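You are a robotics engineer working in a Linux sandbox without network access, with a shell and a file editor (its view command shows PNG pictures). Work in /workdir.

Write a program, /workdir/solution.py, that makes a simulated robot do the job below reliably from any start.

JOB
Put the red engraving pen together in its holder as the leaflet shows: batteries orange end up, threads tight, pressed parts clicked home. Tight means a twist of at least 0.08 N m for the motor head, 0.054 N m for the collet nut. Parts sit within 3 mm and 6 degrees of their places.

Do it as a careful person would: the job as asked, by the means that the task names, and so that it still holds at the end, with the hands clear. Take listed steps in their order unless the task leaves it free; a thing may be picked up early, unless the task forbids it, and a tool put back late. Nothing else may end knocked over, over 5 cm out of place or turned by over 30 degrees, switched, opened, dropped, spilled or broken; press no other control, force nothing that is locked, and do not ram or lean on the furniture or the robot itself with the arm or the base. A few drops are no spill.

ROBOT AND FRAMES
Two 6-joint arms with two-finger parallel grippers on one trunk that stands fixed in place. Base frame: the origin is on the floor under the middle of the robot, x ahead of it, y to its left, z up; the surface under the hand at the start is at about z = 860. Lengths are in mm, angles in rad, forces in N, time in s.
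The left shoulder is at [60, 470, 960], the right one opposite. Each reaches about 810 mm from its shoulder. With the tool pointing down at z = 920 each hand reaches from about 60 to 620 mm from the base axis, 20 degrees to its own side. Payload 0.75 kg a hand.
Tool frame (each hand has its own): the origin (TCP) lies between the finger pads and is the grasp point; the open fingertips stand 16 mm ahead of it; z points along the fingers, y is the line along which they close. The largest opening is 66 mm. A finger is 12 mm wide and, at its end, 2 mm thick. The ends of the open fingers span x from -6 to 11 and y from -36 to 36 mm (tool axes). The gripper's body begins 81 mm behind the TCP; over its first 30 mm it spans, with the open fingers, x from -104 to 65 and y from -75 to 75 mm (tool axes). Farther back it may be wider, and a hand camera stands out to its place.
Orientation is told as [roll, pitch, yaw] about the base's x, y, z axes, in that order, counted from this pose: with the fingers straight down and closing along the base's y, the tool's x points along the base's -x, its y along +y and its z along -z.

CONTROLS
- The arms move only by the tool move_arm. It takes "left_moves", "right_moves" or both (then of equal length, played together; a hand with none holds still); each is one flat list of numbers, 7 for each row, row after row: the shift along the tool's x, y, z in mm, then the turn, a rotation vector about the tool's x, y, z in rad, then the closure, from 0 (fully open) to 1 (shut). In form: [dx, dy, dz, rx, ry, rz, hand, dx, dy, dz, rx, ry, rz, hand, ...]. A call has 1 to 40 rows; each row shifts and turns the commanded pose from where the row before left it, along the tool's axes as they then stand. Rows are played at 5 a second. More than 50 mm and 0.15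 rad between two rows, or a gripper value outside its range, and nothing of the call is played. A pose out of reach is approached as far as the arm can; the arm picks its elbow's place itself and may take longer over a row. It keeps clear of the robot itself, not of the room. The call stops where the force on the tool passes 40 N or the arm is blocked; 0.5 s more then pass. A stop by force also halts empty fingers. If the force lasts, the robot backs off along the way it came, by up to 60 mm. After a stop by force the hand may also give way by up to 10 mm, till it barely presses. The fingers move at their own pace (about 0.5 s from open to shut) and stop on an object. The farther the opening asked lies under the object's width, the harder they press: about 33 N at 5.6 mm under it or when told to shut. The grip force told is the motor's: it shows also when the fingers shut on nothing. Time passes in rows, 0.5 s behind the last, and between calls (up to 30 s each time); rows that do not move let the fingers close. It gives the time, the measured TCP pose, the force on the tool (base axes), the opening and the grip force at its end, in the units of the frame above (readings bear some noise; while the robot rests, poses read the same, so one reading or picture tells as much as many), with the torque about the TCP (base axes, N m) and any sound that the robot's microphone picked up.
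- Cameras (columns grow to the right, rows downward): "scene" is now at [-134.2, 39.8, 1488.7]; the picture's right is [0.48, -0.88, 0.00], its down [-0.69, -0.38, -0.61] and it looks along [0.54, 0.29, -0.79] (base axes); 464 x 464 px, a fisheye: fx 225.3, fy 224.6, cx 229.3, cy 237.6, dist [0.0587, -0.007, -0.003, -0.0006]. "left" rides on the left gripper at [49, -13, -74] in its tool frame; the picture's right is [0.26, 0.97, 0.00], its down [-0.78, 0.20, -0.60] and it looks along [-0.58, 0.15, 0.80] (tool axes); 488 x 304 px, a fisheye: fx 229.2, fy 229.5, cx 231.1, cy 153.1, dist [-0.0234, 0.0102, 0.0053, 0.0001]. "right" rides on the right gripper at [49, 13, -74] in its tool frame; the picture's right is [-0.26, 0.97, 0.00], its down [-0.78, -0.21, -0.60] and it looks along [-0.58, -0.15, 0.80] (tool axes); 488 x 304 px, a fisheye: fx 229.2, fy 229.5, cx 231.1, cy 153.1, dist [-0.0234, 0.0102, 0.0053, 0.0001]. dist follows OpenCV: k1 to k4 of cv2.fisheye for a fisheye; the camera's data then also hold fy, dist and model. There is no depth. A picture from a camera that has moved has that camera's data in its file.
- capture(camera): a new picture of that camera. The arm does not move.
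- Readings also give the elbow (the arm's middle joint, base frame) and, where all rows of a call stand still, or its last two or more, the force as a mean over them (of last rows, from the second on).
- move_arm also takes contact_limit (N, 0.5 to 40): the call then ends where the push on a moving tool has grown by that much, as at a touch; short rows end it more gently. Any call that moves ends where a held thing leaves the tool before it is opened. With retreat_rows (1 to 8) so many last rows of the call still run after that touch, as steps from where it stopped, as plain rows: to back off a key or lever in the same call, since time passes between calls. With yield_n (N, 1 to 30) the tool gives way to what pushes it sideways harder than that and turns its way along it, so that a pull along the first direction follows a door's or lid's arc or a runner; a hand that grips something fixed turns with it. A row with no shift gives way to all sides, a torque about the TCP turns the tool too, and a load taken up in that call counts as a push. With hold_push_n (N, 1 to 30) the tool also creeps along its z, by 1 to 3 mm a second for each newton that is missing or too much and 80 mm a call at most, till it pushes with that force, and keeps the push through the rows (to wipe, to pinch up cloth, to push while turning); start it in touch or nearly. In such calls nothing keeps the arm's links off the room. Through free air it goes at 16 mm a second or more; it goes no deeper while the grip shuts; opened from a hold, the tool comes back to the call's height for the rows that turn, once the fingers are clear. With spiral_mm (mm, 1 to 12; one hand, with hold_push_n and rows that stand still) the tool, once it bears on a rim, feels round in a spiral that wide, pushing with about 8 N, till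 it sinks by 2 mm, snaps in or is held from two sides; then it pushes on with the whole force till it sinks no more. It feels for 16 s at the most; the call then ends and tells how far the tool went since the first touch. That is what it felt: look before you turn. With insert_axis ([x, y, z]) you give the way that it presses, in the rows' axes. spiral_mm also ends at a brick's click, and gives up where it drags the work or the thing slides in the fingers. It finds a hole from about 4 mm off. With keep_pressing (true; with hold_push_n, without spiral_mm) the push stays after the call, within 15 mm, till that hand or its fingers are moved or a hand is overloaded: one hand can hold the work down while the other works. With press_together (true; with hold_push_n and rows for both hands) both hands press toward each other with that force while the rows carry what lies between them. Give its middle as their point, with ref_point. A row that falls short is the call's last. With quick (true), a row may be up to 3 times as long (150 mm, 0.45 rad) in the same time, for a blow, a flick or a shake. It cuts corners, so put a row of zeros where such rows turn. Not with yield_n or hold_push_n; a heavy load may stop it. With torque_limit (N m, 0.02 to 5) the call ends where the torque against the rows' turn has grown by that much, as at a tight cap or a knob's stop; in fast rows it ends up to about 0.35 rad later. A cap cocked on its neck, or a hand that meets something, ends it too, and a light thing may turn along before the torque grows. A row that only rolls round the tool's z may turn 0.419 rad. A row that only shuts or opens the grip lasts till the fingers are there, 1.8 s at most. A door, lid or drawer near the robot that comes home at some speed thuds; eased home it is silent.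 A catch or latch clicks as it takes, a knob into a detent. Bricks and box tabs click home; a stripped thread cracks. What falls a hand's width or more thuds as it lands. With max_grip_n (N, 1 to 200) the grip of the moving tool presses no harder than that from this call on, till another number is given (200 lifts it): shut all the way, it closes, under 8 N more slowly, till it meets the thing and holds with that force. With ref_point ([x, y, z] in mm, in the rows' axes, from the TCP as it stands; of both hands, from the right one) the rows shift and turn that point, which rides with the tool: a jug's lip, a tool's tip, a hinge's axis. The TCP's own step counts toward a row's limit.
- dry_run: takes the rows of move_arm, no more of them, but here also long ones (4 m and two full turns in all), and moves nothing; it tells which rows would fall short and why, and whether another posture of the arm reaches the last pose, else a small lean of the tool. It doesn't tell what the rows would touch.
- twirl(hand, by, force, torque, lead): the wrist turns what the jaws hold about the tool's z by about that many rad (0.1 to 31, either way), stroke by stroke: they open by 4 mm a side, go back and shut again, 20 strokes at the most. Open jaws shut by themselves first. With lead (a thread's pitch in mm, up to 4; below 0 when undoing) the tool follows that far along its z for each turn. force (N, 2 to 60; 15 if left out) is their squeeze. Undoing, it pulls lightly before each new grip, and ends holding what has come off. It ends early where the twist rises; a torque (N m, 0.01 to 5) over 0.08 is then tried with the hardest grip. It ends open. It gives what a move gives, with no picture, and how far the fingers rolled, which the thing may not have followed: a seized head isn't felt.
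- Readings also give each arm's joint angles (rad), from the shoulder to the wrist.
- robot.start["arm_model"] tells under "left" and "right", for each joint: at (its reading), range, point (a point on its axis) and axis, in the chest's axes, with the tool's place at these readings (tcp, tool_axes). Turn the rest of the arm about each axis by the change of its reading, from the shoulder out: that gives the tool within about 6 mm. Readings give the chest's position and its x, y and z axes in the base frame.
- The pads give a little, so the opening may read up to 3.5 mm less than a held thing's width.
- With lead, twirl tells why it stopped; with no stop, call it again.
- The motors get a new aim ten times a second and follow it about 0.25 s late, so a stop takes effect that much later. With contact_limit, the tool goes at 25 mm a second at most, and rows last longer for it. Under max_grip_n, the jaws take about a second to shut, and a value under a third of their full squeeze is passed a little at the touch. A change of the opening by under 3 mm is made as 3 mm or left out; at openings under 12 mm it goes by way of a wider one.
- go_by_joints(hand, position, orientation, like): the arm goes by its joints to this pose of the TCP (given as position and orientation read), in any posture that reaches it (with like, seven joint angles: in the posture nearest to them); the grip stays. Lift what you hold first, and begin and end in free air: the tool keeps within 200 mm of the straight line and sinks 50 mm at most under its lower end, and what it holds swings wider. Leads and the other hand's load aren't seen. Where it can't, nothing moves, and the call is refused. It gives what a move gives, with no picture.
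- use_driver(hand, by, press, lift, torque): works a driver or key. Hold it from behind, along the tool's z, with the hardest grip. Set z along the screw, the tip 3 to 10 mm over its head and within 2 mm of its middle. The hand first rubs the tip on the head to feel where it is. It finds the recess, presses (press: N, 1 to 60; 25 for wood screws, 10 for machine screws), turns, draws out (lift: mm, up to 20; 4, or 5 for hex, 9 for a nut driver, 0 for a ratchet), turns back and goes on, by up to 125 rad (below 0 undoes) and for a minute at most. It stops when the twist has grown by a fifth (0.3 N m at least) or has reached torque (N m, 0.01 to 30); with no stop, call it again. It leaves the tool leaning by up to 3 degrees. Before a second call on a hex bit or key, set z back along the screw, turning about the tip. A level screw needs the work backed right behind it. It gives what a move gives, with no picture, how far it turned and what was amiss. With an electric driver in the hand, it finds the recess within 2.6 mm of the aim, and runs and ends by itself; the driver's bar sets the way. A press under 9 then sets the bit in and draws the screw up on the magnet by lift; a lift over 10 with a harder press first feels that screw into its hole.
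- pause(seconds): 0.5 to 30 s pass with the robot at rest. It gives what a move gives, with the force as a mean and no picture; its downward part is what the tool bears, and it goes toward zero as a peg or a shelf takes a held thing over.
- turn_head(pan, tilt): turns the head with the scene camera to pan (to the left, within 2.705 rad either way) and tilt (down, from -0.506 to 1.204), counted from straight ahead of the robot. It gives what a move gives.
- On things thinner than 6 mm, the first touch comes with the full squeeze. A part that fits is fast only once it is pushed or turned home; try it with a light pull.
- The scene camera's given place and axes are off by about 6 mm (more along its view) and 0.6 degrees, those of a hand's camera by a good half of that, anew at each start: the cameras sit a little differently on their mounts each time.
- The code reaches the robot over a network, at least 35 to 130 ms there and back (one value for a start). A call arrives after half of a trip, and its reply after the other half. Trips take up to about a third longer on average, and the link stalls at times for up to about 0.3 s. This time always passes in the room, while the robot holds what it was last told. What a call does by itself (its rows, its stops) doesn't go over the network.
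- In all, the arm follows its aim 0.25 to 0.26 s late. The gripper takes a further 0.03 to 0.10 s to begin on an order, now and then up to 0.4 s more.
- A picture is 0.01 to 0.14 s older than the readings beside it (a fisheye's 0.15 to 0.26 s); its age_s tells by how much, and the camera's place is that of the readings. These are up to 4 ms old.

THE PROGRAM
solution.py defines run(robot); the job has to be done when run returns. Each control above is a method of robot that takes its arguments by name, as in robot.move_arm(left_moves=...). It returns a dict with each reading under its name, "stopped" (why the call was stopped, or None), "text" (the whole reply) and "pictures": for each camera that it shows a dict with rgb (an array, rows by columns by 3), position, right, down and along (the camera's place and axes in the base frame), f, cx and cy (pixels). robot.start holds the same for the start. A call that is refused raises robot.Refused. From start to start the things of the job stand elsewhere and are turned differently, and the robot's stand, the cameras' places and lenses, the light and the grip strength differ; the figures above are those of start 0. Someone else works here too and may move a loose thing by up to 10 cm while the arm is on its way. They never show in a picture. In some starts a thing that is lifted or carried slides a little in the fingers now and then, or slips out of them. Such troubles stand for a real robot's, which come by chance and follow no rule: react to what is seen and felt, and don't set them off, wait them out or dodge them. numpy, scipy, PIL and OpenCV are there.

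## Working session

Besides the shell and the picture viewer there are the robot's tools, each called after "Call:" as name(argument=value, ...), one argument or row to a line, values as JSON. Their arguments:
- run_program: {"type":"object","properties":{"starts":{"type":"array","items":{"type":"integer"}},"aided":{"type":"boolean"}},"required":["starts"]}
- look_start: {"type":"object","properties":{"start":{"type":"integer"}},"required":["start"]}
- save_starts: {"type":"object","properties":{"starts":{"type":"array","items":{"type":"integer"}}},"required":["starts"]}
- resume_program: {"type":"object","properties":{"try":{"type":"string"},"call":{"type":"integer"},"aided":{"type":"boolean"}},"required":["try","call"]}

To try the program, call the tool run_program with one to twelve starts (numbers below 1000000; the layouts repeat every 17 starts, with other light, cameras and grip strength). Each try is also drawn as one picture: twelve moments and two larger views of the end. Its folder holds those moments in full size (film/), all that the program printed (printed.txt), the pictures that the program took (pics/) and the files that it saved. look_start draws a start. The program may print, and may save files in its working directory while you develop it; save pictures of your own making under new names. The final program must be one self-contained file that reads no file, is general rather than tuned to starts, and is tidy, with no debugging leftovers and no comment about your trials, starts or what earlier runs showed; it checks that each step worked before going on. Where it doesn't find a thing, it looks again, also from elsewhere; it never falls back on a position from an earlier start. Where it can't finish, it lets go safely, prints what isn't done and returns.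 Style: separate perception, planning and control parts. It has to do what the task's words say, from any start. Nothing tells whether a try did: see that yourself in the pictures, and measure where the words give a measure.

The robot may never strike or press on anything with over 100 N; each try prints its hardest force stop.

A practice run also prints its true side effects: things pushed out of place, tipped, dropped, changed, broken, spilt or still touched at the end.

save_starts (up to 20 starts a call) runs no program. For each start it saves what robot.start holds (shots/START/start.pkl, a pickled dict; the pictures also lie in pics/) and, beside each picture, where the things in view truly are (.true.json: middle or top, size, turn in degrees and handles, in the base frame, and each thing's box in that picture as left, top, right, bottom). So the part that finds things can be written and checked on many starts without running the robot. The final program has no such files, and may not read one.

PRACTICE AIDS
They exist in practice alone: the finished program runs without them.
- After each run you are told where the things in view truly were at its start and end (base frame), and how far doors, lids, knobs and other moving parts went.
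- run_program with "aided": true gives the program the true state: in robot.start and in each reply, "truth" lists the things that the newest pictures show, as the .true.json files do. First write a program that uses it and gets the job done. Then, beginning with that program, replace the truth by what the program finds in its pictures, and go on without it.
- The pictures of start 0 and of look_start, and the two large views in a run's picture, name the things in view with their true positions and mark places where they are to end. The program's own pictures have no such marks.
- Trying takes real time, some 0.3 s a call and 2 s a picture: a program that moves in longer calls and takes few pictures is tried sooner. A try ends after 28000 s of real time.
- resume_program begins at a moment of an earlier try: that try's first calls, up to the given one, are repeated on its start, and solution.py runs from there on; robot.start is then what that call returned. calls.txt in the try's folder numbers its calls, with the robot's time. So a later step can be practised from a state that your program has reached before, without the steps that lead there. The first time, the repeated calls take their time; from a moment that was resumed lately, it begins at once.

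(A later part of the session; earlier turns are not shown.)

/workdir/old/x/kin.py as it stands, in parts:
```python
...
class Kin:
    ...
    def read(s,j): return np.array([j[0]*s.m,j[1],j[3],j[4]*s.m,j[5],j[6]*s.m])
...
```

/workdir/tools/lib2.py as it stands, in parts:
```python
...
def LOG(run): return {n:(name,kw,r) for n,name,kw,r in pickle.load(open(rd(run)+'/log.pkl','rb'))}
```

Call:
run_program(
  starts=[88,84,97,83,73,60,89,92],
  aided=true,
)

```text
start 88: the program ran to its end; ended at 408 s after 249 calls; force stops 0; side effects: none; picture: runs/056_start88/film.png
truly, at the start (base frame, mm): battery barrel middle [483.0, 134.0, 917.0], turned -90.0 degrees; battery middle [483.0, 189.0, 891.0], turned -90.0 degrees; battery middle [428.0, 189.0, 891.0], turned -90.0 degrees; rubber grip sleeve middle [357.0, -128.0, 883.0], turned 121.0 degrees; motor head middle [480.0, -52.0, 902.0], turned -90.0 degrees; nose ring middle [375.0, 95.0, 873.0], turned -90.0 degrees; collet nut middle [371.0, 152.0, 877.0], turned -90.0 degrees; clear guard cap middle [443.0, -98.0, 879.0], turned 99.0 degrees; pen parts board middle [435.0, 40.0, 872.0], turned -90.0 degrees; assembly holder middle [455.0, 40.0, 890.0], turned -90.0 degrees; polishing cloth middle [435.0, 346.0, 861.0], its own corners [[336.0, 453.0, 861.0], [325.0, 259.0, 861.0], [522.0, 246.0, 862.0], [533.0, 440.0, 862.0]], 100% lying open; engraving pen leaflet middle [449.0, -411.0, 993.0], turned -90.0 degrees; heart stencil middle [630.0, -135.0, 860.0], turned -94.0 degrees; leaf stencil middle [630.0, 135.0, 860.0], turned -92.0 degrees; diamond stencil middle [635.0, 0.0, 860.0], turned -88.0 degrees; top left drawer unit drawer middle [553.0, 135.0, 744.0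], slid to 0.0 (shut 0.0, open 475.0)
truly, at the end (base frame, mm): battery barrel middle [455.0, 40.0, 929.0], turned 177.0 degrees; rubber grip sleeve middle [357.0, -128.0, 883.0], turned 121.0 degrees; motor head middle [455.0, 40.0, 1004.0], turned -159.0 degrees; nose ring middle [375.0, 95.0, 873.0], turned -90.0 degrees; clear guard cap middle [440.0, -99.0, 879.0], turned -174.0 degrees; assembly holder middle [455.0, 40.0, 890.0], turned -90.0 degrees; pen parts board middle [435.0, 40.0, 872.0], turned -90.0 degrees; diamond stencil middle [635.0, 0.0, 860.0], turned -88.0 degrees; leaf stencil middle [630.0, 135.0, 860.0], turned -92.0 degrees; engraving pen leaflet middle [449.0, -411.0, 993.0], turned -90.0 degrees; heart stencil middle [630.0, -135.0, 860.0], turned -94.0 degrees; top left drawer unit drawer middle [553.0, 135.0, 744.0], slid to 0.0 (shut 0.0, open 475.0); polishing cloth middle [435.0, 346.0, 861.0], its own corners [[336.0, 453.0, 861.0], [325.0, 259.0, 861.0], [522.0, 246.0, 862.0], [533.0, 440.0, 862.0]], 100% lying open; air plant middle [791.0, -1.0, 1011.0], turned -90.0 degrees; glass planter middle [800.0, 8.0, 917.0], turned -90.0 degrees; silver polish tin lid middle [605.0, 350.0, 879.0], turned -90.0 degrees
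truly, parts that move: top left drawer unit drawer slides from 0 (shut) to 475 (open) mm: 0 at the start, 0 to 0 on the way, 0 at the end; second left drawer unit drawer slides from 0 (shut) to 475 (open) mm: 0 at the start, 0 to 0 on the way, 0 at the end

start 84: the program ran to its end; ended at 390 s after 237 calls; force stops 0; side effects: none; picture: runs/056_start84/film.png
truly, at the start (base frame, mm): battery barrel middle [433.0, 84.0, 917.0], turned -90.0 degrees; battery middle [433.0, 139.0, 891.0], turned -90.0 degrees; battery middle [378.0, 139.0, 891.0], turned -90.0 degrees; rubber grip sleeve middle [268.0, -189.0, 872.0], turned 106.0 degrees; motor head middle [430.0, -102.0, 902.0], turned -90.0 degrees; nose ring middle [325.0, 45.0, 873.0], turned -90.0 degrees; collet nut middle [321.0, 102.0, 877.0], turned -90.0 degrees; clear guard cap middle [302.0, -141.0, 879.0], turned -89.0 degrees; pen parts board middle [385.0, -10.0, 872.0], turned -90.0 degrees; assembly holder middle [405.0, -10.0, 890.0], turned -90.0 degrees; engraving pen leaflet middle [387.0, -430.0, 993.0], turned -91.0 degrees; polishing cloth middle [385.0, 296.0, 861.0], its own corners [[286.0, 403.0, 861.0], [275.0, 209.0, 861.0], [472.0, 196.0, 862.0], [483.0, 390.0, 862.0]], 100% lying open; heart stencil middle [580.0, -185.0, 860.0], turned -94.0 degrees; leaf stencil middle [580.0, 85.0, 860.0], turned -92.0 degrees; diamond stencil middle [585.0, -50.0, 860.0], turned -88.0 degrees; star stencil middle [585.0, -320.0, 860.0], turned -87.0 degrees
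truly, at the end (base frame, mm): battery barrel middle [405.0, -10.0, 929.0], turned 177.0 degrees; rubber grip sleeve middle [268.0, -189.0, 872.0], turned 106.0 degrees; motor head middle [405.0, -10.0, 1004.0], turned -162.0 degrees; nose ring middle [325.0, 45.0, 873.0], turned -90.0 degrees; clear guard cap middle [299.0, -141.0, 879.0], turned -176.0 degrees; assembly holder middle [405.0, -10.0, 890.0], turned -90.0 degrees; pen parts board middle [385.0, -10.0, 872.0], turned -90.0 degrees; engraving pen leaflet middle [387.0, -430.0, 993.0], turned -91.0 degrees; diamond stencil middle [585.0, -50.0, 860.0], turned -88.0 degrees; leaf stencil middle [580.0, 85.0, 860.0], turned -92.0 degrees; heart stencil middle [580.0, -185.0, 860.0], turned -94.0 degrees; top left drawer unit drawer middle [503.0, 85.0, 744.0], slid to 0.0 (shut 0.0, open 475.0); polishing cloth middle [385.0, 296.0, 861.0], its own corners [[286.0, 403.0, 861.0], [275.0, 209.0, 861.0], [472.0, 196.0, 862.0], [483.0, 390.0, 862.0]], 100% lying open; air plant middle [741.0, -51.0, 1011.0], turned -90.0 degrees; glass planter middle [750.0, -42.0, 917.0], turned -90.0 degrees; silver polish tin lid middle [555.0, 300.0, 879.0], turned -90.0 degrees
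truly, parts that move: top left drawer unit drawer slides from 0 (shut) to 475 (open) mm: 0 at the start, 0 to 0 on the way, 0 at the end; second left drawer unit drawer slides from 0 (shut) to 475 (open) mm: 0 at the start, 0 to 0 on the way, 0 at the end

start 97: the program ran to its end; ended at 363 s after 231 calls; force stops 0; side effects: none; picture: runs/056_start97/film.png
truly, at the start (base frame, mm): battery barrel middle [433.0, 184.0, 917.0], turned -90.0 degrees; battery middle [433.0, 239.0, 891.0], turned -90.0 degrees; battery middle [378.0, 239.0, 891.0], turned -90.0 degrees; rubber grip sleeve middle [459.0, -76.0, 883.0], turned 148.0 degrees; motor head middle [430.0, -2.0, 902.0], turned -90.0 degrees; nose ring middle [325.0, 145.0, 873.0], turned -90.0 degrees; collet nut middle [321.0, 202.0, 877.0], turned -90.0 degrees; clear guard cap middle [306.0, -81.0, 878.0], turned 45.0 degrees; assembly holder middle [405.0, 90.0, 890.0], turned -90.0 degrees; pen parts board middle [385.0, 90.0, 872.0], turned -90.0 degrees; engraving pen leaflet middle [364.0, -347.0, 993.0], turned -90.0 degrees; polishing cloth middle [385.0, 396.0, 861.0], its own corners [[286.0, 503.0, 861.0], [275.0, 309.0, 861.0], [472.0, 296.0, 862.0], [483.0, 490.0, 862.0]], 100% lying open; leaf stencil middle [580.0, 185.0, 860.0], turned -92.0 degrees; heart stencil middle [580.0, -85.0, 860.0], turned -94.0 degrees; diamond stencil middle [585.0, 50.0, 860.0], turned -88.0 degrees; top left drawer unit drawer middle [503.0, 185.0, 744.0], slid to 0.0 (shut 0.0, open 475.0)
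truly, at the end (base frame, mm): battery barrel middle [405.0, 90.0, 929.0], turned 177.0 degrees; rubber grip sleeve middle [459.0, -76.0, 883.0], turned 148.0 degrees; motor head middle [405.0, 90.0, 1004.0], turned -160.0 degrees; nose ring middle [325.0, 145.0, 873.0], turned -90.0 degrees; clear guard cap middle [306.0, -82.0, 878.0], turned 45.0 degrees; assembly holder middle [405.0, 90.0, 890.0], turned -90.0 degrees; pen parts board middle [385.0, 90.0, 872.0], turned -90.0 degrees; engraving pen leaflet middle [364.0, -347.0, 993.0], turned -90.0 degrees; diamond stencil middle [585.0, 50.0, 860.0], turned -88.0 degrees; leaf stencil middle [580.0, 185.0, 860.0], turned -92.0 degrees; heart stencil middle [580.0, -85.0, 860.0], turned -94.0 degrees; top left drawer unit drawer middle [503.0, 185.0, 744.0], slid to 0.0 (shut 0.0, open 475.0); polishing cloth middle [385.0, 396.0, 861.0], its own corners [[286.0, 503.0, 861.0], [275.0, 309.0, 861.0], [472.0, 296.0, 862.0], [483.0, 490.0, 862.0]], 100% lying open; air plant middle [741.0, 49.0, 1011.0], turned -90.0 degrees; glass planter middle [750.0, 58.0, 917.0], turned -90.0 degrees; silver polish tin lid middle [555.0, 400.0, 879.0], turned -90.0 degrees
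truly, parts that move: top left drawer unit drawer slides from 0 (shut) to 475 (open) mm: 0 at the start, 0 to 0 on the way, 0 at the end

start 83: the program ran to its end; ended at 370 s after 235 calls; force stops 0; side effects: none; picture: runs/056_start83/film.png
truly, at the start (base frame, mm): battery barrel middle [483.0, 84.0, 917.0], turned -90.0 degrees; battery middle [483.0, 139.0, 891.0], turned -90.0 degrees; battery middle [428.0, 139.0, 891.0], turned -90.0 degrees; rubber grip sleeve middle [351.0, -168.0, 883.0], turned -92.0 degrees; motor head middle [480.0, -102.0, 902.0], turned -90.0 degrees; nose ring middle [375.0, 45.0, 873.0], turned -90.0 degrees; collet nut middle [371.0, 102.0, 877.0], turned -90.0 degrees; clear guard cap middle [313.0, -177.0, 870.0], turned -117.0 degrees; pen parts board middle [435.0, -10.0, 872.0], turned -90.0 degrees; assembly holder middle [455.0, -10.0, 890.0], turned -90.0 degrees; polishing cloth middle [435.0, 296.0, 861.0], its own corners [[336.0, 403.0, 861.0], [325.0, 209.0, 861.0], [522.0, 196.0, 862.0], [533.0, 390.0, 862.0]], 100% lying open; engraving pen leaflet middle [425.0, -461.0, 993.0], turned -86.0 degrees; heart stencil middle [630.0, -185.0, 860.0], turned -94.0 degrees; leaf stencil middle [630.0, 85.0, 860.0], turned -92.0 degrees; silver polish tin lid middle [605.0, 300.0, 879.0], turned -90.0 degrees; silver polish tin middle [605.0, 300.0, 870.0], turned -90.0 degrees
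truly, at the end (base frame, mm): battery barrel middle [455.0, -10.0, 929.0], turned 177.0 degrees; rubber grip sleeve middle [351.0, -168.0, 883.0], turned -92.0 degrees; motor head middle [455.0, -10.0, 1004.0], turned -161.0 degrees; clear guard cap middle [313.0, -177.0, 870.0], turned -117.0 degrees; assembly holder middle [455.0, -10.0, 890.0], turned -90.0 degrees; pen parts board middle [435.0, -10.0, 872.0], turned -90.0 degrees; diamond stencil middle [635.0, -50.0, 860.0], turned -88.0 degrees; leaf stencil middle [630.0, 85.0, 860.0], turned -92.0 degrees; engraving pen leaflet middle [425.0, -461.0, 993.0], turned -86.0 degrees; heart stencil middle [630.0, -185.0, 860.0], turned -94.0 degrees; top left drawer unit drawer middle [553.0, 85.0, 744.0], slid to 0.0 (shut 0.0, open 475.0); polishing cloth middle [435.0, 296.0, 861.0], its own corners [[336.0, 403.0, 861.0], [325.0, 209.0, 861.0], [522.0, 196.0, 862.0], [533.0, 390.0, 862.0]], 100% lying open; air plant middle [791.0, -51.0, 1011.0], turned -90.0 degrees; glass planter middle [800.0, -42.0, 917.0], turned -90.0 degrees; silver polish tin lid middle [605.0, 300.0, 879.0], turned -90.0 degrees; silver polish tin middle [605.0, 300.0, 870.0], turned -90.0 degrees
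truly, parts that move: top left drawer unit drawer slides from 0 (shut) to 475 (open) mm: 0 at the start, 0 to 0 on the way, 0 at the end; second left drawer unit drawer slides from 0 (shut) to 475 (open) mm: 0 at the start, 0 to 0 on the way, 0 at the end

start 73: the program ran to its end; ended at 344 s after 219 calls; force stops 0; side effects: none; picture: runs/056_start73/film.png
truly, at the start (base frame, mm): battery barrel middle [483.0, -16.0, 917.0], turned -90.0 degrees; battery middle [483.0, 39.0, 891.0], turned -90.0 degrees; battery middle [428.0, 39.0, 891.0], turned -90.0 degrees; rubber grip sleeve middle [459.0, -286.0, 883.0], turned 96.0 degrees; motor head middle [480.0, -202.0, 902.0], turned -90.0 degrees; nose ring middle [375.0, -55.0, 873.0], turned -90.0 degrees; collet nut middle [371.0, 2.0, 877.0], turned -90.0 degrees; clear guard cap middle [372.0, -244.0, 879.0], turned 178.0 degrees; pen parts board middle [435.0, -110.0, 872.0], turned -90.0 degrees; assembly holder middle [455.0, -110.0, 890.0], turned -90.0 degrees; polishing cloth middle [435.0, 196.0, 861.0], its own corners [[336.0, 303.0, 861.0], [325.0, 109.0, 861.0], [522.0, 96.0, 862.0], [533.0, 290.0, 862.0]], 100% lying open; engraving pen leaflet middle [443.0, -559.0, 993.0], turned -91.0 degrees; heart stencil middle [630.0, -285.0, 860.0], turned -94.0 degrees; leaf stencil middle [630.0, -15.0, 860.0], turned -92.0 degrees; diamond stencil middle [635.0, -150.0, 860.0], turned -88.0 degrees; silver polish tin lid middle [605.0, 200.0, 879.0], turned -90.0 degrees
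truly, at the end (base frame, mm): battery barrel middle [455.0, -110.0, 929.0], turned 178.0 degrees; rubber grip sleeve middle [459.0, -286.0, 883.0], turned 96.0 degrees; motor head middle [455.0, -110.0, 1004.0], turned -157.0 degrees; nose ring middle [375.0, -55.0, 873.0], turned -90.0 degrees; yellow-banded burr middle [395.0, -202.0, 893.0], turned -90.0 degrees; collet nut middle [371.0, 2.0, 877.0], turned -90.0 degrees; clear guard cap middle [372.0, -247.0, 879.0], turned -94.0 degrees; assembly holder middle [455.0, -110.0, 890.0], turned -90.0 degrees; pen parts board middle [435.0, -110.0, 872.0], turned -90.0 degrees; diamond stencil middle [635.0, -150.0, 860.0], turned -88.0 degrees; leaf stencil middle [630.0, -15.0, 860.0], turned -92.0 degrees; heart stencil middle [630.0, -285.0, 860.0], turned -94.0 degrees; top left drawer unit drawer middle [553.0, -15.0, 744.0], slid to 0.0 (shut 0.0, open 475.0); polishing cloth middle [435.0, 196.0, 861.0], its own corners [[336.0, 303.0, 861.0], [325.0, 109.0, 861.0], [522.0, 96.0, 862.0], [533.0, 290.0, 862.0]], 100% lying open; air plant middle [791.0, -151.0, 1011.0], turned -90.0 degrees; glass planter middle [800.0, -142.0, 917.0], turned -90.0 degrees
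truly, parts that move: top left drawer unit drawer slides from 0 (shut) to 475 (open) mm: 0 at the start, 0 to 0 on the way, 0 at the end; second left drawer unit drawer slides from 0 (shut) to 475 (open) mm: 0 at the start, 0 to 0 on the way, 0 at the end

start 60: the program ran to its end; ended at 346 s after 221 calls; force stops 0; side effects: none; picture: runs/056_start60/film.png
truly, at the start (base frame, mm): battery barrel middle [433.0, 34.0, 917.0], turned -90.0 degrees; battery middle [433.0, 89.0, 891.0], turned -90.0 degrees; battery middle [378.0, 89.0, 891.0], turned -90.0 degrees; rubber grip sleeve middle [355.0, -260.0, 872.0], turned 2.0 degrees; motor head middle [430.0, -152.0, 902.0], turned -90.0 degrees; nose ring middle [325.0, -5.0, 873.0], turned -90.0 degrees; yellow-banded burr middle [345.0, -152.0, 893.0], turned -90.0 degrees; collet nut middle [321.0, 52.0, 877.0], turned -90.0 degrees; clear guard cap middle [307.0, -208.0, 878.0], turned -94.0 degrees; pen parts board middle [385.0, -60.0, 872.0], turned -90.0 degrees; assembly holder middle [405.0, -60.0, 890.0], turned -90.0 degrees; polishing cloth middle [385.0, 246.0, 861.0], its own corners [[286.0, 353.0, 861.0], [275.0, 159.0, 861.0], [472.0, 146.0, 862.0], [483.0, 340.0, 862.0]], 100% lying open; heart stencil middle [580.0, -235.0, 860.0], turned -94.0 degrees; engraving pen leaflet middle [382.0, -516.0, 993.0], turned -85.0 degrees; leaf stencil middle [580.0, 35.0, 860.0], turned -92.0 degrees; diamond stencil middle [585.0, -100.0, 860.0], turned -88.0 degrees
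truly, at the end (base frame, mm): battery barrel middle [405.0, -60.0, 929.0], turned -91.0 degrees; rubber grip sleeve middle [355.0, -260.0, 872.0], turned 2.0 degrees; motor head middle [405.0, -60.0, 1004.0], turned -162.0 degrees; nose ring middle [325.0, -5.0, 873.0], turned -90.0 degrees; yellow-banded burr middle [345.0, -152.0, 893.0], turned -90.0 degrees; collet nut middle [321.0, 52.0, 877.0], turned -90.0 degrees; clear guard cap middle [307.0, -208.0, 878.0], turned -94.0 degrees; assembly holder middle [405.0, -60.0, 890.0], turned -90.0 degrees; pen parts board middle [385.0, -60.0, 872.0], turned -90.0 degrees; diamond stencil middle [585.0, -100.0, 860.0], turned -88.0 degrees; leaf stencil middle [580.0, 35.0, 860.0], turned -92.0 degrees; heart stencil middle [580.0, -235.0, 860.0], turned -94.0 degrees; polishing cloth middle [385.0, 246.0, 861.0], its own corners [[286.0, 353.0, 861.0], [275.0, 159.0, 861.0], [472.0, 146.0, 862.0], [483.0, 340.0, 862.0]], 100% lying open; top left drawer unit drawer middle [503.0, 35.0, 744.0], slid to 0.0 (shut 0.0, open 475.0); air plant middle [741.0, -101.0, 1011.0], turned -90.0 degrees; glass planter middle [750.0, -92.0, 917.0], turned -90.0 degrees
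truly, parts that move: top left drawer unit drawer slides from 0 (shut) to 475 (open) mm: 0 at the start, 0 to 0 on the way, 0 at the end; second left drawer unit drawer slides from 0 (shut) to 475 (open) mm: 0 at the start, 0 to 0 on the way, 0 at the end

start 89: the program ran to its end; ended at 365 s after 235 calls; force stops 0; side effects: none; picture: runs/056_start89/film.png
truly, at the start (base frame, mm): battery barrel middle [383.0, 34.0, 917.0], turned -90.0 degrees; battery middle [383.0, 89.0, 891.0], turned -90.0 degrees; battery middle [328.0, 89.0, 891.0], turned -90.0 degrees; rubber grip sleeve middle [454.0, -198.0, 874.0], turned 161.0 degrees; motor head middle [380.0, -152.0, 902.0], turned -90.0 degrees; nose ring middle [275.0, -5.0, 873.0], turned -90.0 degrees; yellow-banded burr middle [295.0, -152.0, 893.0], turned -90.0 degrees; collet nut middle [271.0, 52.0, 877.0], turned -90.0 degrees; clear guard cap middle [205.0, -236.0, 869.0], turned 58.0 degrees; pen parts board middle [335.0, -60.0, 872.0], turned -90.0 degrees; assembly holder middle [355.0, -60.0, 890.0], turned -90.0 degrees; engraving pen leaflet middle [335.0, -470.0, 993.0], turned -93.0 degrees; polishing cloth middle [335.0, 246.0, 861.0], its own corners [[236.0, 353.0, 861.0], [225.0, 159.0, 861.0], [422.0, 146.0, 862.0], [433.0, 340.0, 862.0]], 100% lying open; heart stencil middle [530.0, -235.0, 860.0], turned -94.0 degrees; leaf stencil middle [530.0, 35.0, 860.0], turned -92.0 degrees; silver polish tin lid middle [505.0, 250.0, 879.0], turned -90.0 degrees
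truly, at the end (base frame, mm): battery barrel middle [355.0, -60.0, 929.0], turned -90.0 degrees; motor head middle [355.0, -60.0, 1004.0], turned -147.0 degrees; nose ring middle [275.0, -5.0, 873.0], turned -90.0 degrees; yellow-banded burr middle [295.0, -152.0, 893.0], turned -90.0 degrees; collet nut middle [271.0, 52.0, 877.0], turned -90.0 degrees; clear guard cap middle [205.0, -236.0, 869.0], turned 58.0 degrees; assembly holder middle [355.0, -60.0, 890.0], turned -90.0 degrees; pen parts board middle [335.0, -60.0, 872.0], turned -90.0 degrees; diamond stencil middle [535.0, -100.0, 860.0], turned -88.0 degrees; polishing cloth middle [335.0, 246.0, 861.0], its own corners [[236.0, 353.0, 861.0], [225.0, 159.0, 861.0], [422.0, 146.0, 862.0], [433.0, 340.0, 862.0]], 100% lying open; leaf stencil middle [530.0, 35.0, 860.0], turned -92.0 degrees; heart stencil middle [530.0, -235.0, 860.0], turned -94.0 degrees; top left drawer unit drawer middle [453.0, 35.0, 744.0], slid to 0.0 (shut 0.0, open 475.0); air plant middle [691.0, -101.0, 1011.0], turned -90.0 degrees; silver polish tin lid middle [505.0, 250.0, 879.0], turned -90.0 degrees; glass planter middle [700.0, -92.0, 917.0], turned -90.0 degrees
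truly, parts that move: top left drawer unit drawer slides from 0 (shut) to 475 (open) mm: 0 at the start, 0 to 0 on the way, 0 at the end; second left drawer unit drawer slides from 0 (shut) to 475 (open) mm: 0 at the start, 0 to 0 on the way, 0 at the end

start 92: the program ran to its end; ended at 380 s after 239 calls; force stops 0; side effects: none; picture: runs/056_start92/film.png
truly, at the start (base frame, mm): battery barrel middle [433.0, 134.0, 917.0], turned -90.0 degrees; battery middle [433.0, 189.0, 891.0], turned -90.0 degrees; battery middle [378.0, 189.0, 891.0], turned -90.0 degrees; rubber grip sleeve middle [430.0, -113.0, 883.0], turned -90.0 degrees; motor head middle [430.0, -52.0, 902.0], turned -90.0 degrees; nose ring middle [325.0, 95.0, 873.0], turned -90.0 degrees; collet nut middle [321.0, 152.0, 877.0], turned -90.0 degrees; clear guard cap middle [268.0, -131.0, 870.0], turned 79.0 degrees; pen parts board middle [385.0, 40.0, 872.0], turned -90.0 degrees; assembly holder middle [405.0, 40.0, 890.0], turned -90.0 degrees; polishing cloth middle [385.0, 346.0, 861.0], its own corners [[286.0, 453.0, 861.0], [275.0, 259.0, 861.0], [472.0, 246.0, 862.0], [483.0, 440.0, 862.0]], 100% lying open; engraving pen leaflet middle [397.0, -396.0, 993.0], turned -88.0 degrees; heart stencil middle [580.0, -135.0, 860.0], turned -94.0 degrees; leaf stencil middle [580.0, 135.0, 860.0], turned -92.0 degrees; diamond stencil middle [585.0, 0.0, 860.0], turned -88.0 degrees; star stencil middle [585.0, -270.0, 860.0], turned -87.0 degrees
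truly, at the end (base frame, mm): battery barrel middle [405.0, 40.0, 929.0], turned -93.0 degrees; rubber grip sleeve middle [430.0, -113.0, 883.0], turned -90.0 degrees; motor head middle [405.0, 40.0, 1004.0], turned -151.0 degrees; clear guard cap middle [268.0, -131.0, 870.0], turned 79.0 degrees; assembly holder middle [405.0, 40.0, 890.0], turned -90.0 degrees; pen parts board middle [385.0, 40.0, 872.0], turned -90.0 degrees; engraving pen leaflet middle [397.0, -396.0, 993.0], turned -88.0 degrees; diamond stencil middle [585.0, 0.0, 860.0], turned -88.0 degrees; leaf stencil middle [580.0, 135.0, 860.0], turned -92.0 degrees; heart stencil middle [580.0, -135.0, 860.0], turned -94.0 degrees; top left drawer unit drawer middle [503.0, 135.0, 744.0], slid to 0.0 (shut 0.0, open 475.0); polishing cloth middle [385.0, 346.0, 861.0], its own corners [[286.0, 453.0, 861.0], [275.0, 259.0, 861.0], [472.0, 246.0, 862.0], [483.0, 440.0, 862.0]], 100% lying open; air plant middle [741.0, -1.0, 1011.0], turned -90.0 degrees; glass planter middle [750.0, 8.0, 917.0], turned -90.0 degrees; silver polish tin lid middle [555.0, 350.0, 879.0], turned -90.0 degrees; silver polish tin middle [555.0, 350.0, 870.0], turned -90.0 degrees
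truly, parts that move: top left drawer unit drawer slides from 0 (shut) to 475 (open) mm: 0 at the start, 0 to 0 on the way, 0 at the end; second left drawer unit drawer slides from 0 (shut) to 475 (open) mm: 0 at the start, 0 to 0 on the way, 0 at the end
```

```bash
cd /workdir && ./pr 56_84 160 | tail -12 | head -11; python - <<'E'
exec(open('/workdir/tools/lib2.py').read())
L=LOG('56_84')
for n in sorted(L)[-8:]: print(n,L[n][0],list(L[n][1])[:3])
E
```

```text
 ~^^^^^^^^
 File "solution.py", line 1950, in screw
 tight = self.stroke(arm, part, step, R, sweep, self.LIGHT_SQUEEZE)
 File "solution.py", line 2088, in g
 t=after(r,state,*a,**k)
 File "solution.py", line 2126, in _stroke
 y={t['name'].split()[-1]:t['yaw'] for t in REC.truth or []}
 ~^^^^^^^
KeyError: 'yaw'

END calls 237 t=389 real 721
230 move_arm ['left_moves']
231 move_arm ['left_moves']
232 move_arm ['left_moves', 'max_grip_n']
233 move_arm ['left_moves']
234 move_arm ['left_moves', 'max_grip_n']
235 move_arm ['left_moves']
236 pause ['seconds']
237 capture ['camera']
```

```bash
cd /workdir && cat dev/z_dev.py && wc -l dev/*.py | tail -20
```

```text
# ---- development harness (not part of the final program) ----
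import pickle, time, traceback, io, os, sys, functools
np.set_printoptions(precision=1,suppress=True,linewidth=250)
D6=np.array([1,1,1,57.3,57.3,57.3])
class Rec:
    def __init__(s,r): s.r=r; s.start=r.start; s.Refused=r.Refused; s.n=0; s.log=[]; s.clock=r.start.get('clock',0); s.truth=r.start.get('truth')
    def __getattr__(s,name):
        f=getattr(s.r,name)
        def g(**kw):
            s.n+=1
            try: d=f(**kw)
            except s.Refused as e: print('  REFUSED',s.n,name,str(e)[:150]); s.n-=1; raise
            s.clock=d.get('clock',s.clock); s.truth=d.get('truth',s.truth); s.log.append((s.n,name,kw,{k:v for k,v in d.items() if k!='pictures'}))
            snd=[l for l in d.get('text','').split('\n') if l and not l.startswith(('left','right','clock','chest','head pan','picture','truth','stops so far'))]
            if snd and name!='capture': print('  ![%d %s]'%(s.n,name),' | '.join(snd)[:300])
            return d
        return g
REC=None
class Pk(pickle.Pickler):
    def persistent_id(s,o):
        if o is REC and o is not None: return 'robot'
        if isinstance(o,type) and globals().get(o.__name__) is o and o.__module__==Rec.__module__: return o.__name__
        if isinstance(o,dict) and o and all(isinstance(k,float) for k in o): return 'empty'
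        if isinstance(o,np.ndarray) and o.dtype==np.float32 and o.ndim==3: return 'none'
class Up(pickle.Unpickler):
    def persistent_load(s,k): return REC if k=='robot' else {} if k=='empty' else None if k=='none' else globals()[k]
def dump(o,f): 
    with open(f,'wb') as h: Pk(h).dump(o)
def load(f): return Up(open(f,'rb')).load()
def revive(p): p.image=cv2.GaussianBlur(p.rgb.astype('f4'),(0,0),.7); return p
def overlay(eyes,p,sc=2,wanted=None):
    im=cv2.resize(np.ascontiguousarray(p.rgb[:,:,::-1]),None,fx=sc,fy=sc,interpolation=cv2.INTER_CUBIC); o=eyes.outline(p,wanted); off,c=p.find_edges(o.pixels,o.normals,2)
    for u,r,k in zip(o.pixels,off,c): cv2.circle(im,tuple(np.round(((u+.5)*sc-.5)*8).astype(int).tolist()),6,(0,255,0) if abs(r)<.6 and k>2 else (255,0,255),-1,cv2.LINE_AA,3)
    return np.ascontiguousarray(im[::-1,::-1]) if p.arm else im
LIMIT=[1]
def hook(cls,name,after=None,before=None):
    f=cls.__dict__[name]; static=isinstance(f,staticmethod); f=f.__func__ if static else f
    @functools.wraps(f)
    def g(*a,**k):
        state=before(*a,**k) if before else None; n0=REC.n if REC else 0; t0=time.process_time()
        try: r=f(*a,**k)
        except Trouble as e:
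            if not getattr(e,'told',0): print('  TROUBLE',REC and REC.n,name,e); e.told=1
            raise
        if after and REC:
            t=after(r,state,*a,**k)
            if t: print('%d-%d %s %s'%(n0,REC.n,name,t)+(' cpu%.0f'%(time.process_time()-t0) if time.process_time()-t0>3 else ''))
        return r
    setattr(cls,name,staticmethod(g) if static else g)
def tipdesc(T): return 't%.0f h%.0f%s'%(np.arccos(-T[2,2])/DEG,heading(T[:3,2])/DEG,'f' if T[2,0]>0 else '')
def _look(r,st,W,arms,part,base=None,*x,**k):
    pics=[a.latest for a in arms]; dump((W.bodies,None,pics),'v%04d_%s.pkl'%(REC.n,part.name[:4]))
    s='%s %.2f'%(part.name[:6],r)
    if k.get('wrenched') and r>.35: return
    for a,p,T in zip(arms,pics,st[0]): s+=' %s:%.2f/%.2f%s'%(a.side[0],W.eyes.score([p]),W.eyes.score([p],[part]),twist_between(T,p.base)[:3])
    tw=twist_between(st[1],part.place); s+=' mv%.1f/%.1f'%(norm(tw[:3]),norm(tw[3:])/DEG)
    if base: rel=inverse(base.pose)@part.pose; s+=' rel%s lean%.1f'%(rel[:3,3],np.arccos(min(1,rel[2,2]))/DEG)
    return s
def _glance(r,st,W,arm,target,*v):
    if arm.latest is st: return 'NO VIEW %s'%(v[:3],)
    p=arm.latest; dump((W.bodies,None,[p]),'v%04d_glance.pkl'%REC.n)
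    return '%s %s %.2f d%.0f %s'%(arm.side[0],'BAD' if not r else 'ok' if W.eyes.score([p])>.33 else 'unlocked',W.eyes.score([p]),norm(p.eye-target),tipdesc(p.base))
def _do(J,step):
    dump((J,REC.n),'ck_%d.pkl'%STEPS.index(step)); print('== STEP',STEPS.index(step),step.part,'call',REC.n,'t=%.0f real %.0f'%(REC.clock,time.time()-T0))
def hooks():
    hook(Workplace,'look',_look,lambda W,arms,part,*x,**k:([a.pose for a in arms],part.place))
    hook(Workplace,'glance',_glance,lambda W,arm,*a:arm.latest)
    hook(Workplace,'find_furniture',lambda r,s,W,*a:'%s %s'%(W.board.place[:2,3],W.leaflet.place[:2,3]))
    for n in ('search','travel','move'): hook(Workplace,n)
    hook(Workplace,'take_stock',lambda r,s,W:s and 'STOCK missed %s faint %s'%(s,[b.name for b in W.faint]),lambda W:[b.name for b in W.missed])
    hook(Finder,'find_holder',lambda r,s,F,pics,h:'%s %.0f score %.2f'%(h.place[:3,3],heading(h.place[:,0])/DEG,F.eyes.score(pics,[h])))
    hook(Finder,'find',lambda r,s,F,pics,p,spots:'%s %.2f edge %.2f rel%s t%.0f h%.0f'%(p.name,r,F.eyes.score(pics,[p]),apply(inverse(F.board.pose),p.middle),np.arccos(np.clip(p.pose[2,2],-1,1))/DEG,heading(p.pose[:3,2])/DEG))
    hook(Planner,'grasp',lambda r,s,P,arms,part,*a:'%s %s part-tilt %.0f'%(r[0].side,tipdesc(part.pose@r[1]@r[2]),np.arccos(-r[2][2,2])/DEG))
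    hook(Finder,'orient',lambda r,s,F,pics,p:'%s h%.0f t%.0f'%(' '.join('%.2f'%F.upright(x,p) for x in pics),heading(p.pose[:3,2])/DEG,np.arccos(p.pose[2,2])/DEG))
    hook(Planner,'seating',lambda r,s,P,arm,*a:tipdesc(arm.calibration.true(r[1][0])))
    hook(Planner,'strokes',lambda r,s,*a:'%s %s %.0f'%(r[0].side,tipdesc(r[1]),r[2]/DEG))
    hook(Arm,'align',lambda r,s,a,T,p,*x:'%s'%a.miss(T,p))
    hook(Arm,'sink',lambda r,s,a,T,p=GRIP_POINT,*x,**k:'%s'%a.miss(T,p))
    hook(Arm,'press',lambda r,s,a,T,f:'%d %s'%(f,a.miss(T)))
    hook(Arm,'set_width',lambda r,s,a,w,*f:w==0 and not STROKE[0] and 'width %.1f'%a.width)
    STROKE=[0]
    def _stroke(r,s,J,arm,part,step,R,sweep,sq):
        STROKE[0]=0; m=arm.miss(hand_around(part.point(step.grip),R)); H=J.place.holder.place; d=REC.log[-5][3]
        y={t['name'].split()[-1]:t['yaw'] for t in REC.truth or []}
        return '%d F%.0f T%.2f h%.1f holder%s %.1f miss%.1f bias%s %s'%(sq,d[arm.side+'_grip_force'],d[arm.side+'_torque'][2],part.place[2,3],H[:2,3]-(20,0),heading(H[:,0])/DEG,norm(m),arm.bias[:3],' '.join('%s%.0f'%(k[0].upper(),y[k]) for k in ('nut','head','barrel','holder') if k in y))+' TIGHT'*bool(r)
    hook(Job,'stroke',_stroke,lambda *a:STROKE.__setitem__(0,1))
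    for n in ('approach','take','put_on','screw','check','put_down','snap','watch','feel'): hook(Job,n)
    def _rec(*a):
        LIMIT[0]-=1
        if LIMIT[0]<0: raise RuntimeError('too many troubles')
    hook(Job,'recover',None,_rec)
    hook(Job,'do',lambda r,s,J,st:tr(st.part.split()[-1],'holder'),_do)
_run=run
def main(robot): _run(robot)
def run(robot):
    global REC,T0
    REC=Rec(robot); T0=time.time(); hooks()
    try: main(REC)
    except Exception: print(traceback.format_exc(chain=False)[-900:])
    finally:
        pickle.dump(REC.log,open('log.pkl','wb')); print('END calls',REC.n,'t=%.0f real %.0f'%(REC.clock,time.time()-T0)); print(' '*3000)
def resume(robot,folder,k):
    J,REC.n=load('/workdir/runs/%s/ck_%s.pkl'%(folder,k))
    for a in J.arms: a.note(robot.start)
    return J
def go_on(robot,folder,k,end=9):
    J=resume(robot,folder,k)
    for st in STEPS[k:end]: J.do(st)
    if end<9: _do(J,STEPS[end])
    else: [J.place.park(a) for a in J.arms]
def tr(*names):
    if REC.truth: print('   TRUE',*['%s %s y%d t%d z%s;'%(t['name'][:9],t['centre'][:2],t['yaw'],t['tilt'],t['foot_top_z']) for t in REC.truth or [] if any(n in t['name'] for n in names)])
   185 dev/a_geom.py
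   295 dev/b_model.py
   564 dev/c_see.py
   297 dev/d_plan.py
     1 dev/dev.py
   199 dev/e_ctrl.py
   231 dev/f_job.py
   270 dev/g_run.py
     5 dev/x31.py
     1 dev/x32.py
     9 dev/x33.py
   113 dev/z_dev.py
  2170 total
```

```bash
cd /workdir && cat dev/g_run.py
```

```text
class Job:
    """The leaflet's steps: each part is taken, put on its base, made fast and checked."""
    ATTEMPTS = 10
    THREAD = 3 * 2 * np.pi
    LIGHT_SQUEEZE, FIRM_SQUEEZE = 14., 30.
    OFFSETS = ((0, 0), (0, 0), (0, 0), (2, 0), (-2, 0), (0, 2), (0, -2), (3, 3), (-3, -3))

    def __init__(self, robot):
        self.place = Workplace(robot)
        self.arms, self.planner = self.place.arms, self.place.planner
        self.shunned, self.turned, self.planned = [], 0., None

    @property
    def clicked(self):
        return 'snap' in self.place.rig.heard

    def do(self, step):
        part, base = self.place.things[step.part], self.place.things[step.base]
        self.shunned, self.turned, self.place.rig.heard, trouble = [], 0., '', None
        for _ in range(self.ATTEMPTS):
            try:
                if trouble:
                    self.recover(part, step, base, isinstance(trouble, BadGrip))
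                self.place.take_stock()
                if part not in self.place.bodies:
                    self.place.search(part)
                if part.carrier not in (base, *self.arms):
                    self.take(part, step, base)
                if part.carrier is not base:
                    self.put_on(part.carrier, part, step, base)
                if step.fastening == 'thread':
                    self.screw(part, step, base)
                if step.fastening == 'snap' and not self.clicked:
                    self.push_again(part, step, base)
                return self.check(part, step, base)
            except Trouble as caught:
                trouble = caught
                if isinstance(trouble, Lost):
                    break
        raise trouble

    def approach(self, arm, part, grip, opening, base=None):
        """Brings the open fingers down around the part.  `grip` is the tool's pose in the part's frame."""
        def over(height):
            return shifted(part.pose @ grip, UP * height)

        highest = max(body.top for body in self.place.bodies[2:] if body is part or (base and body.rides_on(base)))
        clear = highest - apply(over(0), GRIP_POINT)[2] + 10
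        postures = self.planner.fine_postures(arm, [over(0), over(clear + 22)])
        if not postures:
            raise Trouble(f'the {arm.side} hand cannot get at the {part.name}')
        self.place.travel(arm, postures[1], postures[:1])
        arm.set_width(opening)
        arm.glide(over(clear))
        if self.place.look([arm], part, base) < self.place.SEEN * part.plainness:
            if not base:
                self.place.forget(part)
            raise Trouble(f'the {part.name} is not where it was')
        if self.place.missed:
            raise Trouble('something seems to have been moved')
        arm.glide(over(4))
        arm.align(over(4), GRIP_POINT, .8, np.clip(opening / 2 - part.radius - 2, 2, 5))
        if arm.sink(over(0)) > 3:
            raise Trouble(f'the fingers do not get around the {part.name}')

    def take(self, part, step, base):
        try:
            arm, frame, grip = self.planner.grasp(self.arms, part, step, base, self.shunned)
        except Trouble:
            arm, frame, grip = self.planner.grasp(self.arms, part, step, None, self.shunned)
        part.place = part.place @ frame
        self.shunned.append((arm, (part.pose @ grip)[:3, :3]))
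        self.approach(arm, part, grip, step.opening)
        arm.set_width(0, step.squeeze)
        part.put(part.pose, arm)
        self.feel(arm, part, step)
        self.place.look([arm], part)
        arm.rise(50)
        self.feel(arm, part, step)

    @staticmethod
    def holds(arm, step):
        return .5 * step.width < arm.width < step.width + 4

    def feel(self, arm, part, step):
        """Makes sure that the fingers hold the part, and notes how far they squash it."""
        if not self.holds(arm, step):
            raise Trouble(f'the {part.name} is not in the fingers')
        if part.name == 'sleeve':
            part.squash(arm.pose[:3, 1], arm.width + .6)

    def watch(self, arm, part, step, base):
        """Sees with both cameras where the held part and its base are."""
        self.feel(arm, part, step)
        if self.place.look(self.arms, part, base) < self.place.SEEN * part.plainness * .7:
            raise BadGrip(f'the {part.name} does not show in the fingers')
        slip = twist_between(self.planned, part.place)
        if abs(slip[:3] @ part.place[:3, 2]) > 5 or norm(slip[3:]) > 10 * DEG:
            raise Trouble(f'the {part.name} has shifted in the fingers')

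    def put_on(self, arm, part, step, base):
        """Brings the held part to its base, feels it in and pushes it home."""
        turn, (low, high) = self.planner.seating(arm, part, step, base)
        self.planned = part.place

        def at(height):
            return base.pose @ pose(UP * height, rot_z(turn)) @ inverse(part.place)

        self.place.travel(arm, high, [low])
        target = base.point(step.mouths[0] - 15)
        self.place.move(arm.partner, self.planner.viewpoint(arm.partner, target, 0, 50, 165, [low, high]))
        self.watch(arm, part, step, base)
        for mouth, depth in zip(step.mouths, [*np.add(step.mouths[1:], 10), step.rest - 1]):
            if not any(self.enter(arm, part, step, base, at, mouth, depth, offset) for offset in self.OFFSETS):
                raise BadGrip(f'the {part.name} does not go on')
        if step.fastening == 'snap':
            self.snap(arm, at(step.seat))
        self.release(arm, part, step, base)

    def enter(self, arm, part, step, base, at, mouth, depth, offset):
        """Tries once to get the part through a narrow place and on down to the depth.  Returns whether it got there."""
        arm.glide(at(mouth + 8))
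        self.watch(arm, part, step, base)
        goal = shifted(at(mouth + 3), np.r_[offset, 0] * step.play)
        arm.align(goal, part.place[:3, 3], step.play, 5 if mouth == step.top else 2.5)
        if arm.sink(shifted(goal, -8 * UP), part.place[:3, 3]) > 1:
            self.watch(arm, part, step, base)
        if (inverse(base.pose) @ part.pose)[2, 3] < mouth - 1:
            left = arm.sink(at(depth), part.place[:3, 3], 5, 9 if depth < step.rest else 3)
            return self.clicked or left < {'drop': 8, 'snap': 5}.get(step.fastening, 3)
        if part.clear:
            part.place = part.reversed(part.place)
            raise BadGrip(f'the {part.name} is held with its shut end down')
        return False

    def snap(self, arm, home):
        """Presses harder and harder, until the held part clicks."""
        for push in (6, 12, 17, 22, 28):
            if not self.clicked:
                arm.press(home, push)

    def push_again(self, part, step, base):
        """Takes a new grip on a part that sits on its base, and presses it."""
        arm, R, _ = self.planner.strokes(self.arms, part, step)
        self.place.park(arm.partner)
        self.approach(arm, part, inverse(part.pose) @ hand_at(part.point(step.grip), R), step.opening, base)
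        arm.set_width(0)
        self.snap(arm, shifted(arm.pose, (step.seat - step.rest) * UP))
        self.release(arm, part, step, base)

    def release(self, arm, part, step, base):
        """Lets go of the part, which is then the base's, and draws the hand out."""
        arm.relax()
        arm.set_width(step.opening)
        part.put(part.pose, base)
        part.shapes = part.whole
        self.withdraw(arm)

    def withdraw(self, arm):
        """Lifts the hand above the things that stand under it, and opens it if it is empty."""
        tip = apply(arm.pose, GRIP_POINT)
        load = [body for body in self.place.bodies if body.carrier is arm]
        lowest = min([tip[2]] + [apply(body.pose, body.skin)[:, 2].min() for body in load])
        tops = [body.top for body in self.place.bodies[2:] if body not in load and norm((body.middle - tip)[:2]) < 45]
        height = max(tops + [TABLE_Z + 40]) + 22 - lowest
        if height > 3:
            arm.rise(height)
        if not load:
            arm.set_width(FULL_WIDTH)

    def screw(self, part, step, base):
        """Turns the part down with a light grip until the fingers slip on it, and then tightens it with a firm one."""
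        arm, R, sweep = self.planner.strokes(self.arms, part, step)
        self.place.park(arm.partner)
        part.place = pose(UP * part.place[2, 3])
        self.approach(arm, part, inverse(part.pose) @ hand_around(part.point(step.grip), R), step.opening, base)
        fall, heights = (step.rest - step.seat) * sweep / self.THREAD, []
        for _ in range(int(2 * self.THREAD / sweep)):
            tight = self.stroke(arm, part, step, R, sweep, self.LIGHT_SQUEEZE)
            self.turned += .9 * sweep
            heights.append(part.place[2, 3])
            stalled = len(heights) > 3 and heights[-4] - heights[-1] < 1.2 * fall and self.turned > self.THREAD + sweep / 2
            if (stalled or tight) and heights[-1] < step.seat + 1:
                break
        else:
            raise Trouble(f'the {part.name} does not screw down')
        for _ in range(3):
            if self.stroke(arm, part, step, R, 20 * DEG, self.FIRM_SQUEEZE):
                break
        self.withdraw(arm)

    def stroke(self, arm, part, step, R, sweep, squeeze):
        """Grips, turns clockwise with a little push, lets go, swings back and looks.

        Returns whether the heavy holder has turned along, which takes about twice the twist that is asked for.
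        """
        centre, holder = part.point(step.grip), self.place.holder
        T, before = hand_around(centre, R), holder.place
        arm.set_width(0, squeeze)
        miss = arm.orbit(shifted(T, -.8 * UP), centre, 0, -sweep)
        arm.set_width(step.opening)
        if norm(miss) > 6:
            raise Trouble(f'the hand strays as it turns the {part.name}')
        arm.bias[:3] += (miss * [1, 1, 0] + arm.orbit(T, centre, -sweep, 0)) / 4
        self.place.look([arm], part, part.carrier, wrenched=True)
        part.place = pose(UP * part.place[2, 3])
        return twist_between(before, holder.place)[5] < -2 * DEG

    def check(self, part, step, base):
        """Makes sure that the part sits where the leaflet has it."""
        if step.fastening == 'drop':
            part.place = pose(UP * step.rest)
            if self.place.look(self.arms, part, base, widely=False) < .42:
                return self.place.forget(part)
            part.put(part.pose, None)
            raise Trouble(f'the {part.name} sticks in the {base.name}')
        place = part.place = pose(UP * step.seat, rot_z(heading(part.place[:, 0])))
        shows, height = self.place.look(self.arms, part, base) > self.place.SEEN * part.plainness, part.place[2, 3]
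        if not self.clicked and (not shows or height > step.rest + 2.5):
            part.put(part.pose, None)
            raise Trouble(f'the {part.name} does not sit in its place')
        if step.fastening == 'snap' and not self.clicked and height > step.seat + .6:
            raise Trouble(f'the {part.name} does not click home')
        part.place = part.place if part.square else place

    def recover(self, part, step, base, let_go):
        """Gets the hands clear after trouble.  With `let_go`, a part that is still held is put down."""
        for arm in self.arms:
            if part.carrier is arm and not self.holds(arm, step):
                part.put(part.pose, None)
                part.shapes = part.whole
                self.place.forget(part)
            elif part.carrier is arm and norm(part.point(0) - base.point(step.rest)) < 4:
                self.release(arm, part, step, base)
            if arm.closure == 1 and part.carrier is not arm:
                arm.relax()
                arm.set_width(step.opening)
            self.withdraw(arm)
        if let_go and part.carrier in self.arms:
            self.put_down(part.carrier, part, step)

    def put_down(self, arm, part, step):
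        T = self.planner.resting_place(arm, part, self.place.board) @ inverse(part.place)
        low, high = self.planner.shaft(arm, T, 50)[1]
        self.place.travel(arm, high, [low])
        self.place.look([arm], part)
        arm.glide(shifted(T, 15 * UP))
        arm.sink(shifted(T, -4 * UP), force=0)
        self.release(arm, part, step, self.place.board)

    def stand_back(self, steps_left):
        """Puts down what is still held, and takes both hands away from the work."""
        for step in steps_left[:1]:
            with contextlib.suppress(Trouble):
                self.recover(self.place.things[step.part], step, self.place.things[step.base], True)
        for arm in self.arms:
            with contextlib.suppress(Trouble):
                self.place.park(arm)


def run(robot):
    job, left = Job(robot), list(STEPS)
    try:
        job.place.survey()
        while left:
            job.do(left[0])
            left.pop(0)
    except Trouble as trouble:
        print(f'Not done, since {trouble}:', ', '.join(step.part for step in left))
    job.stand_back(left)
```

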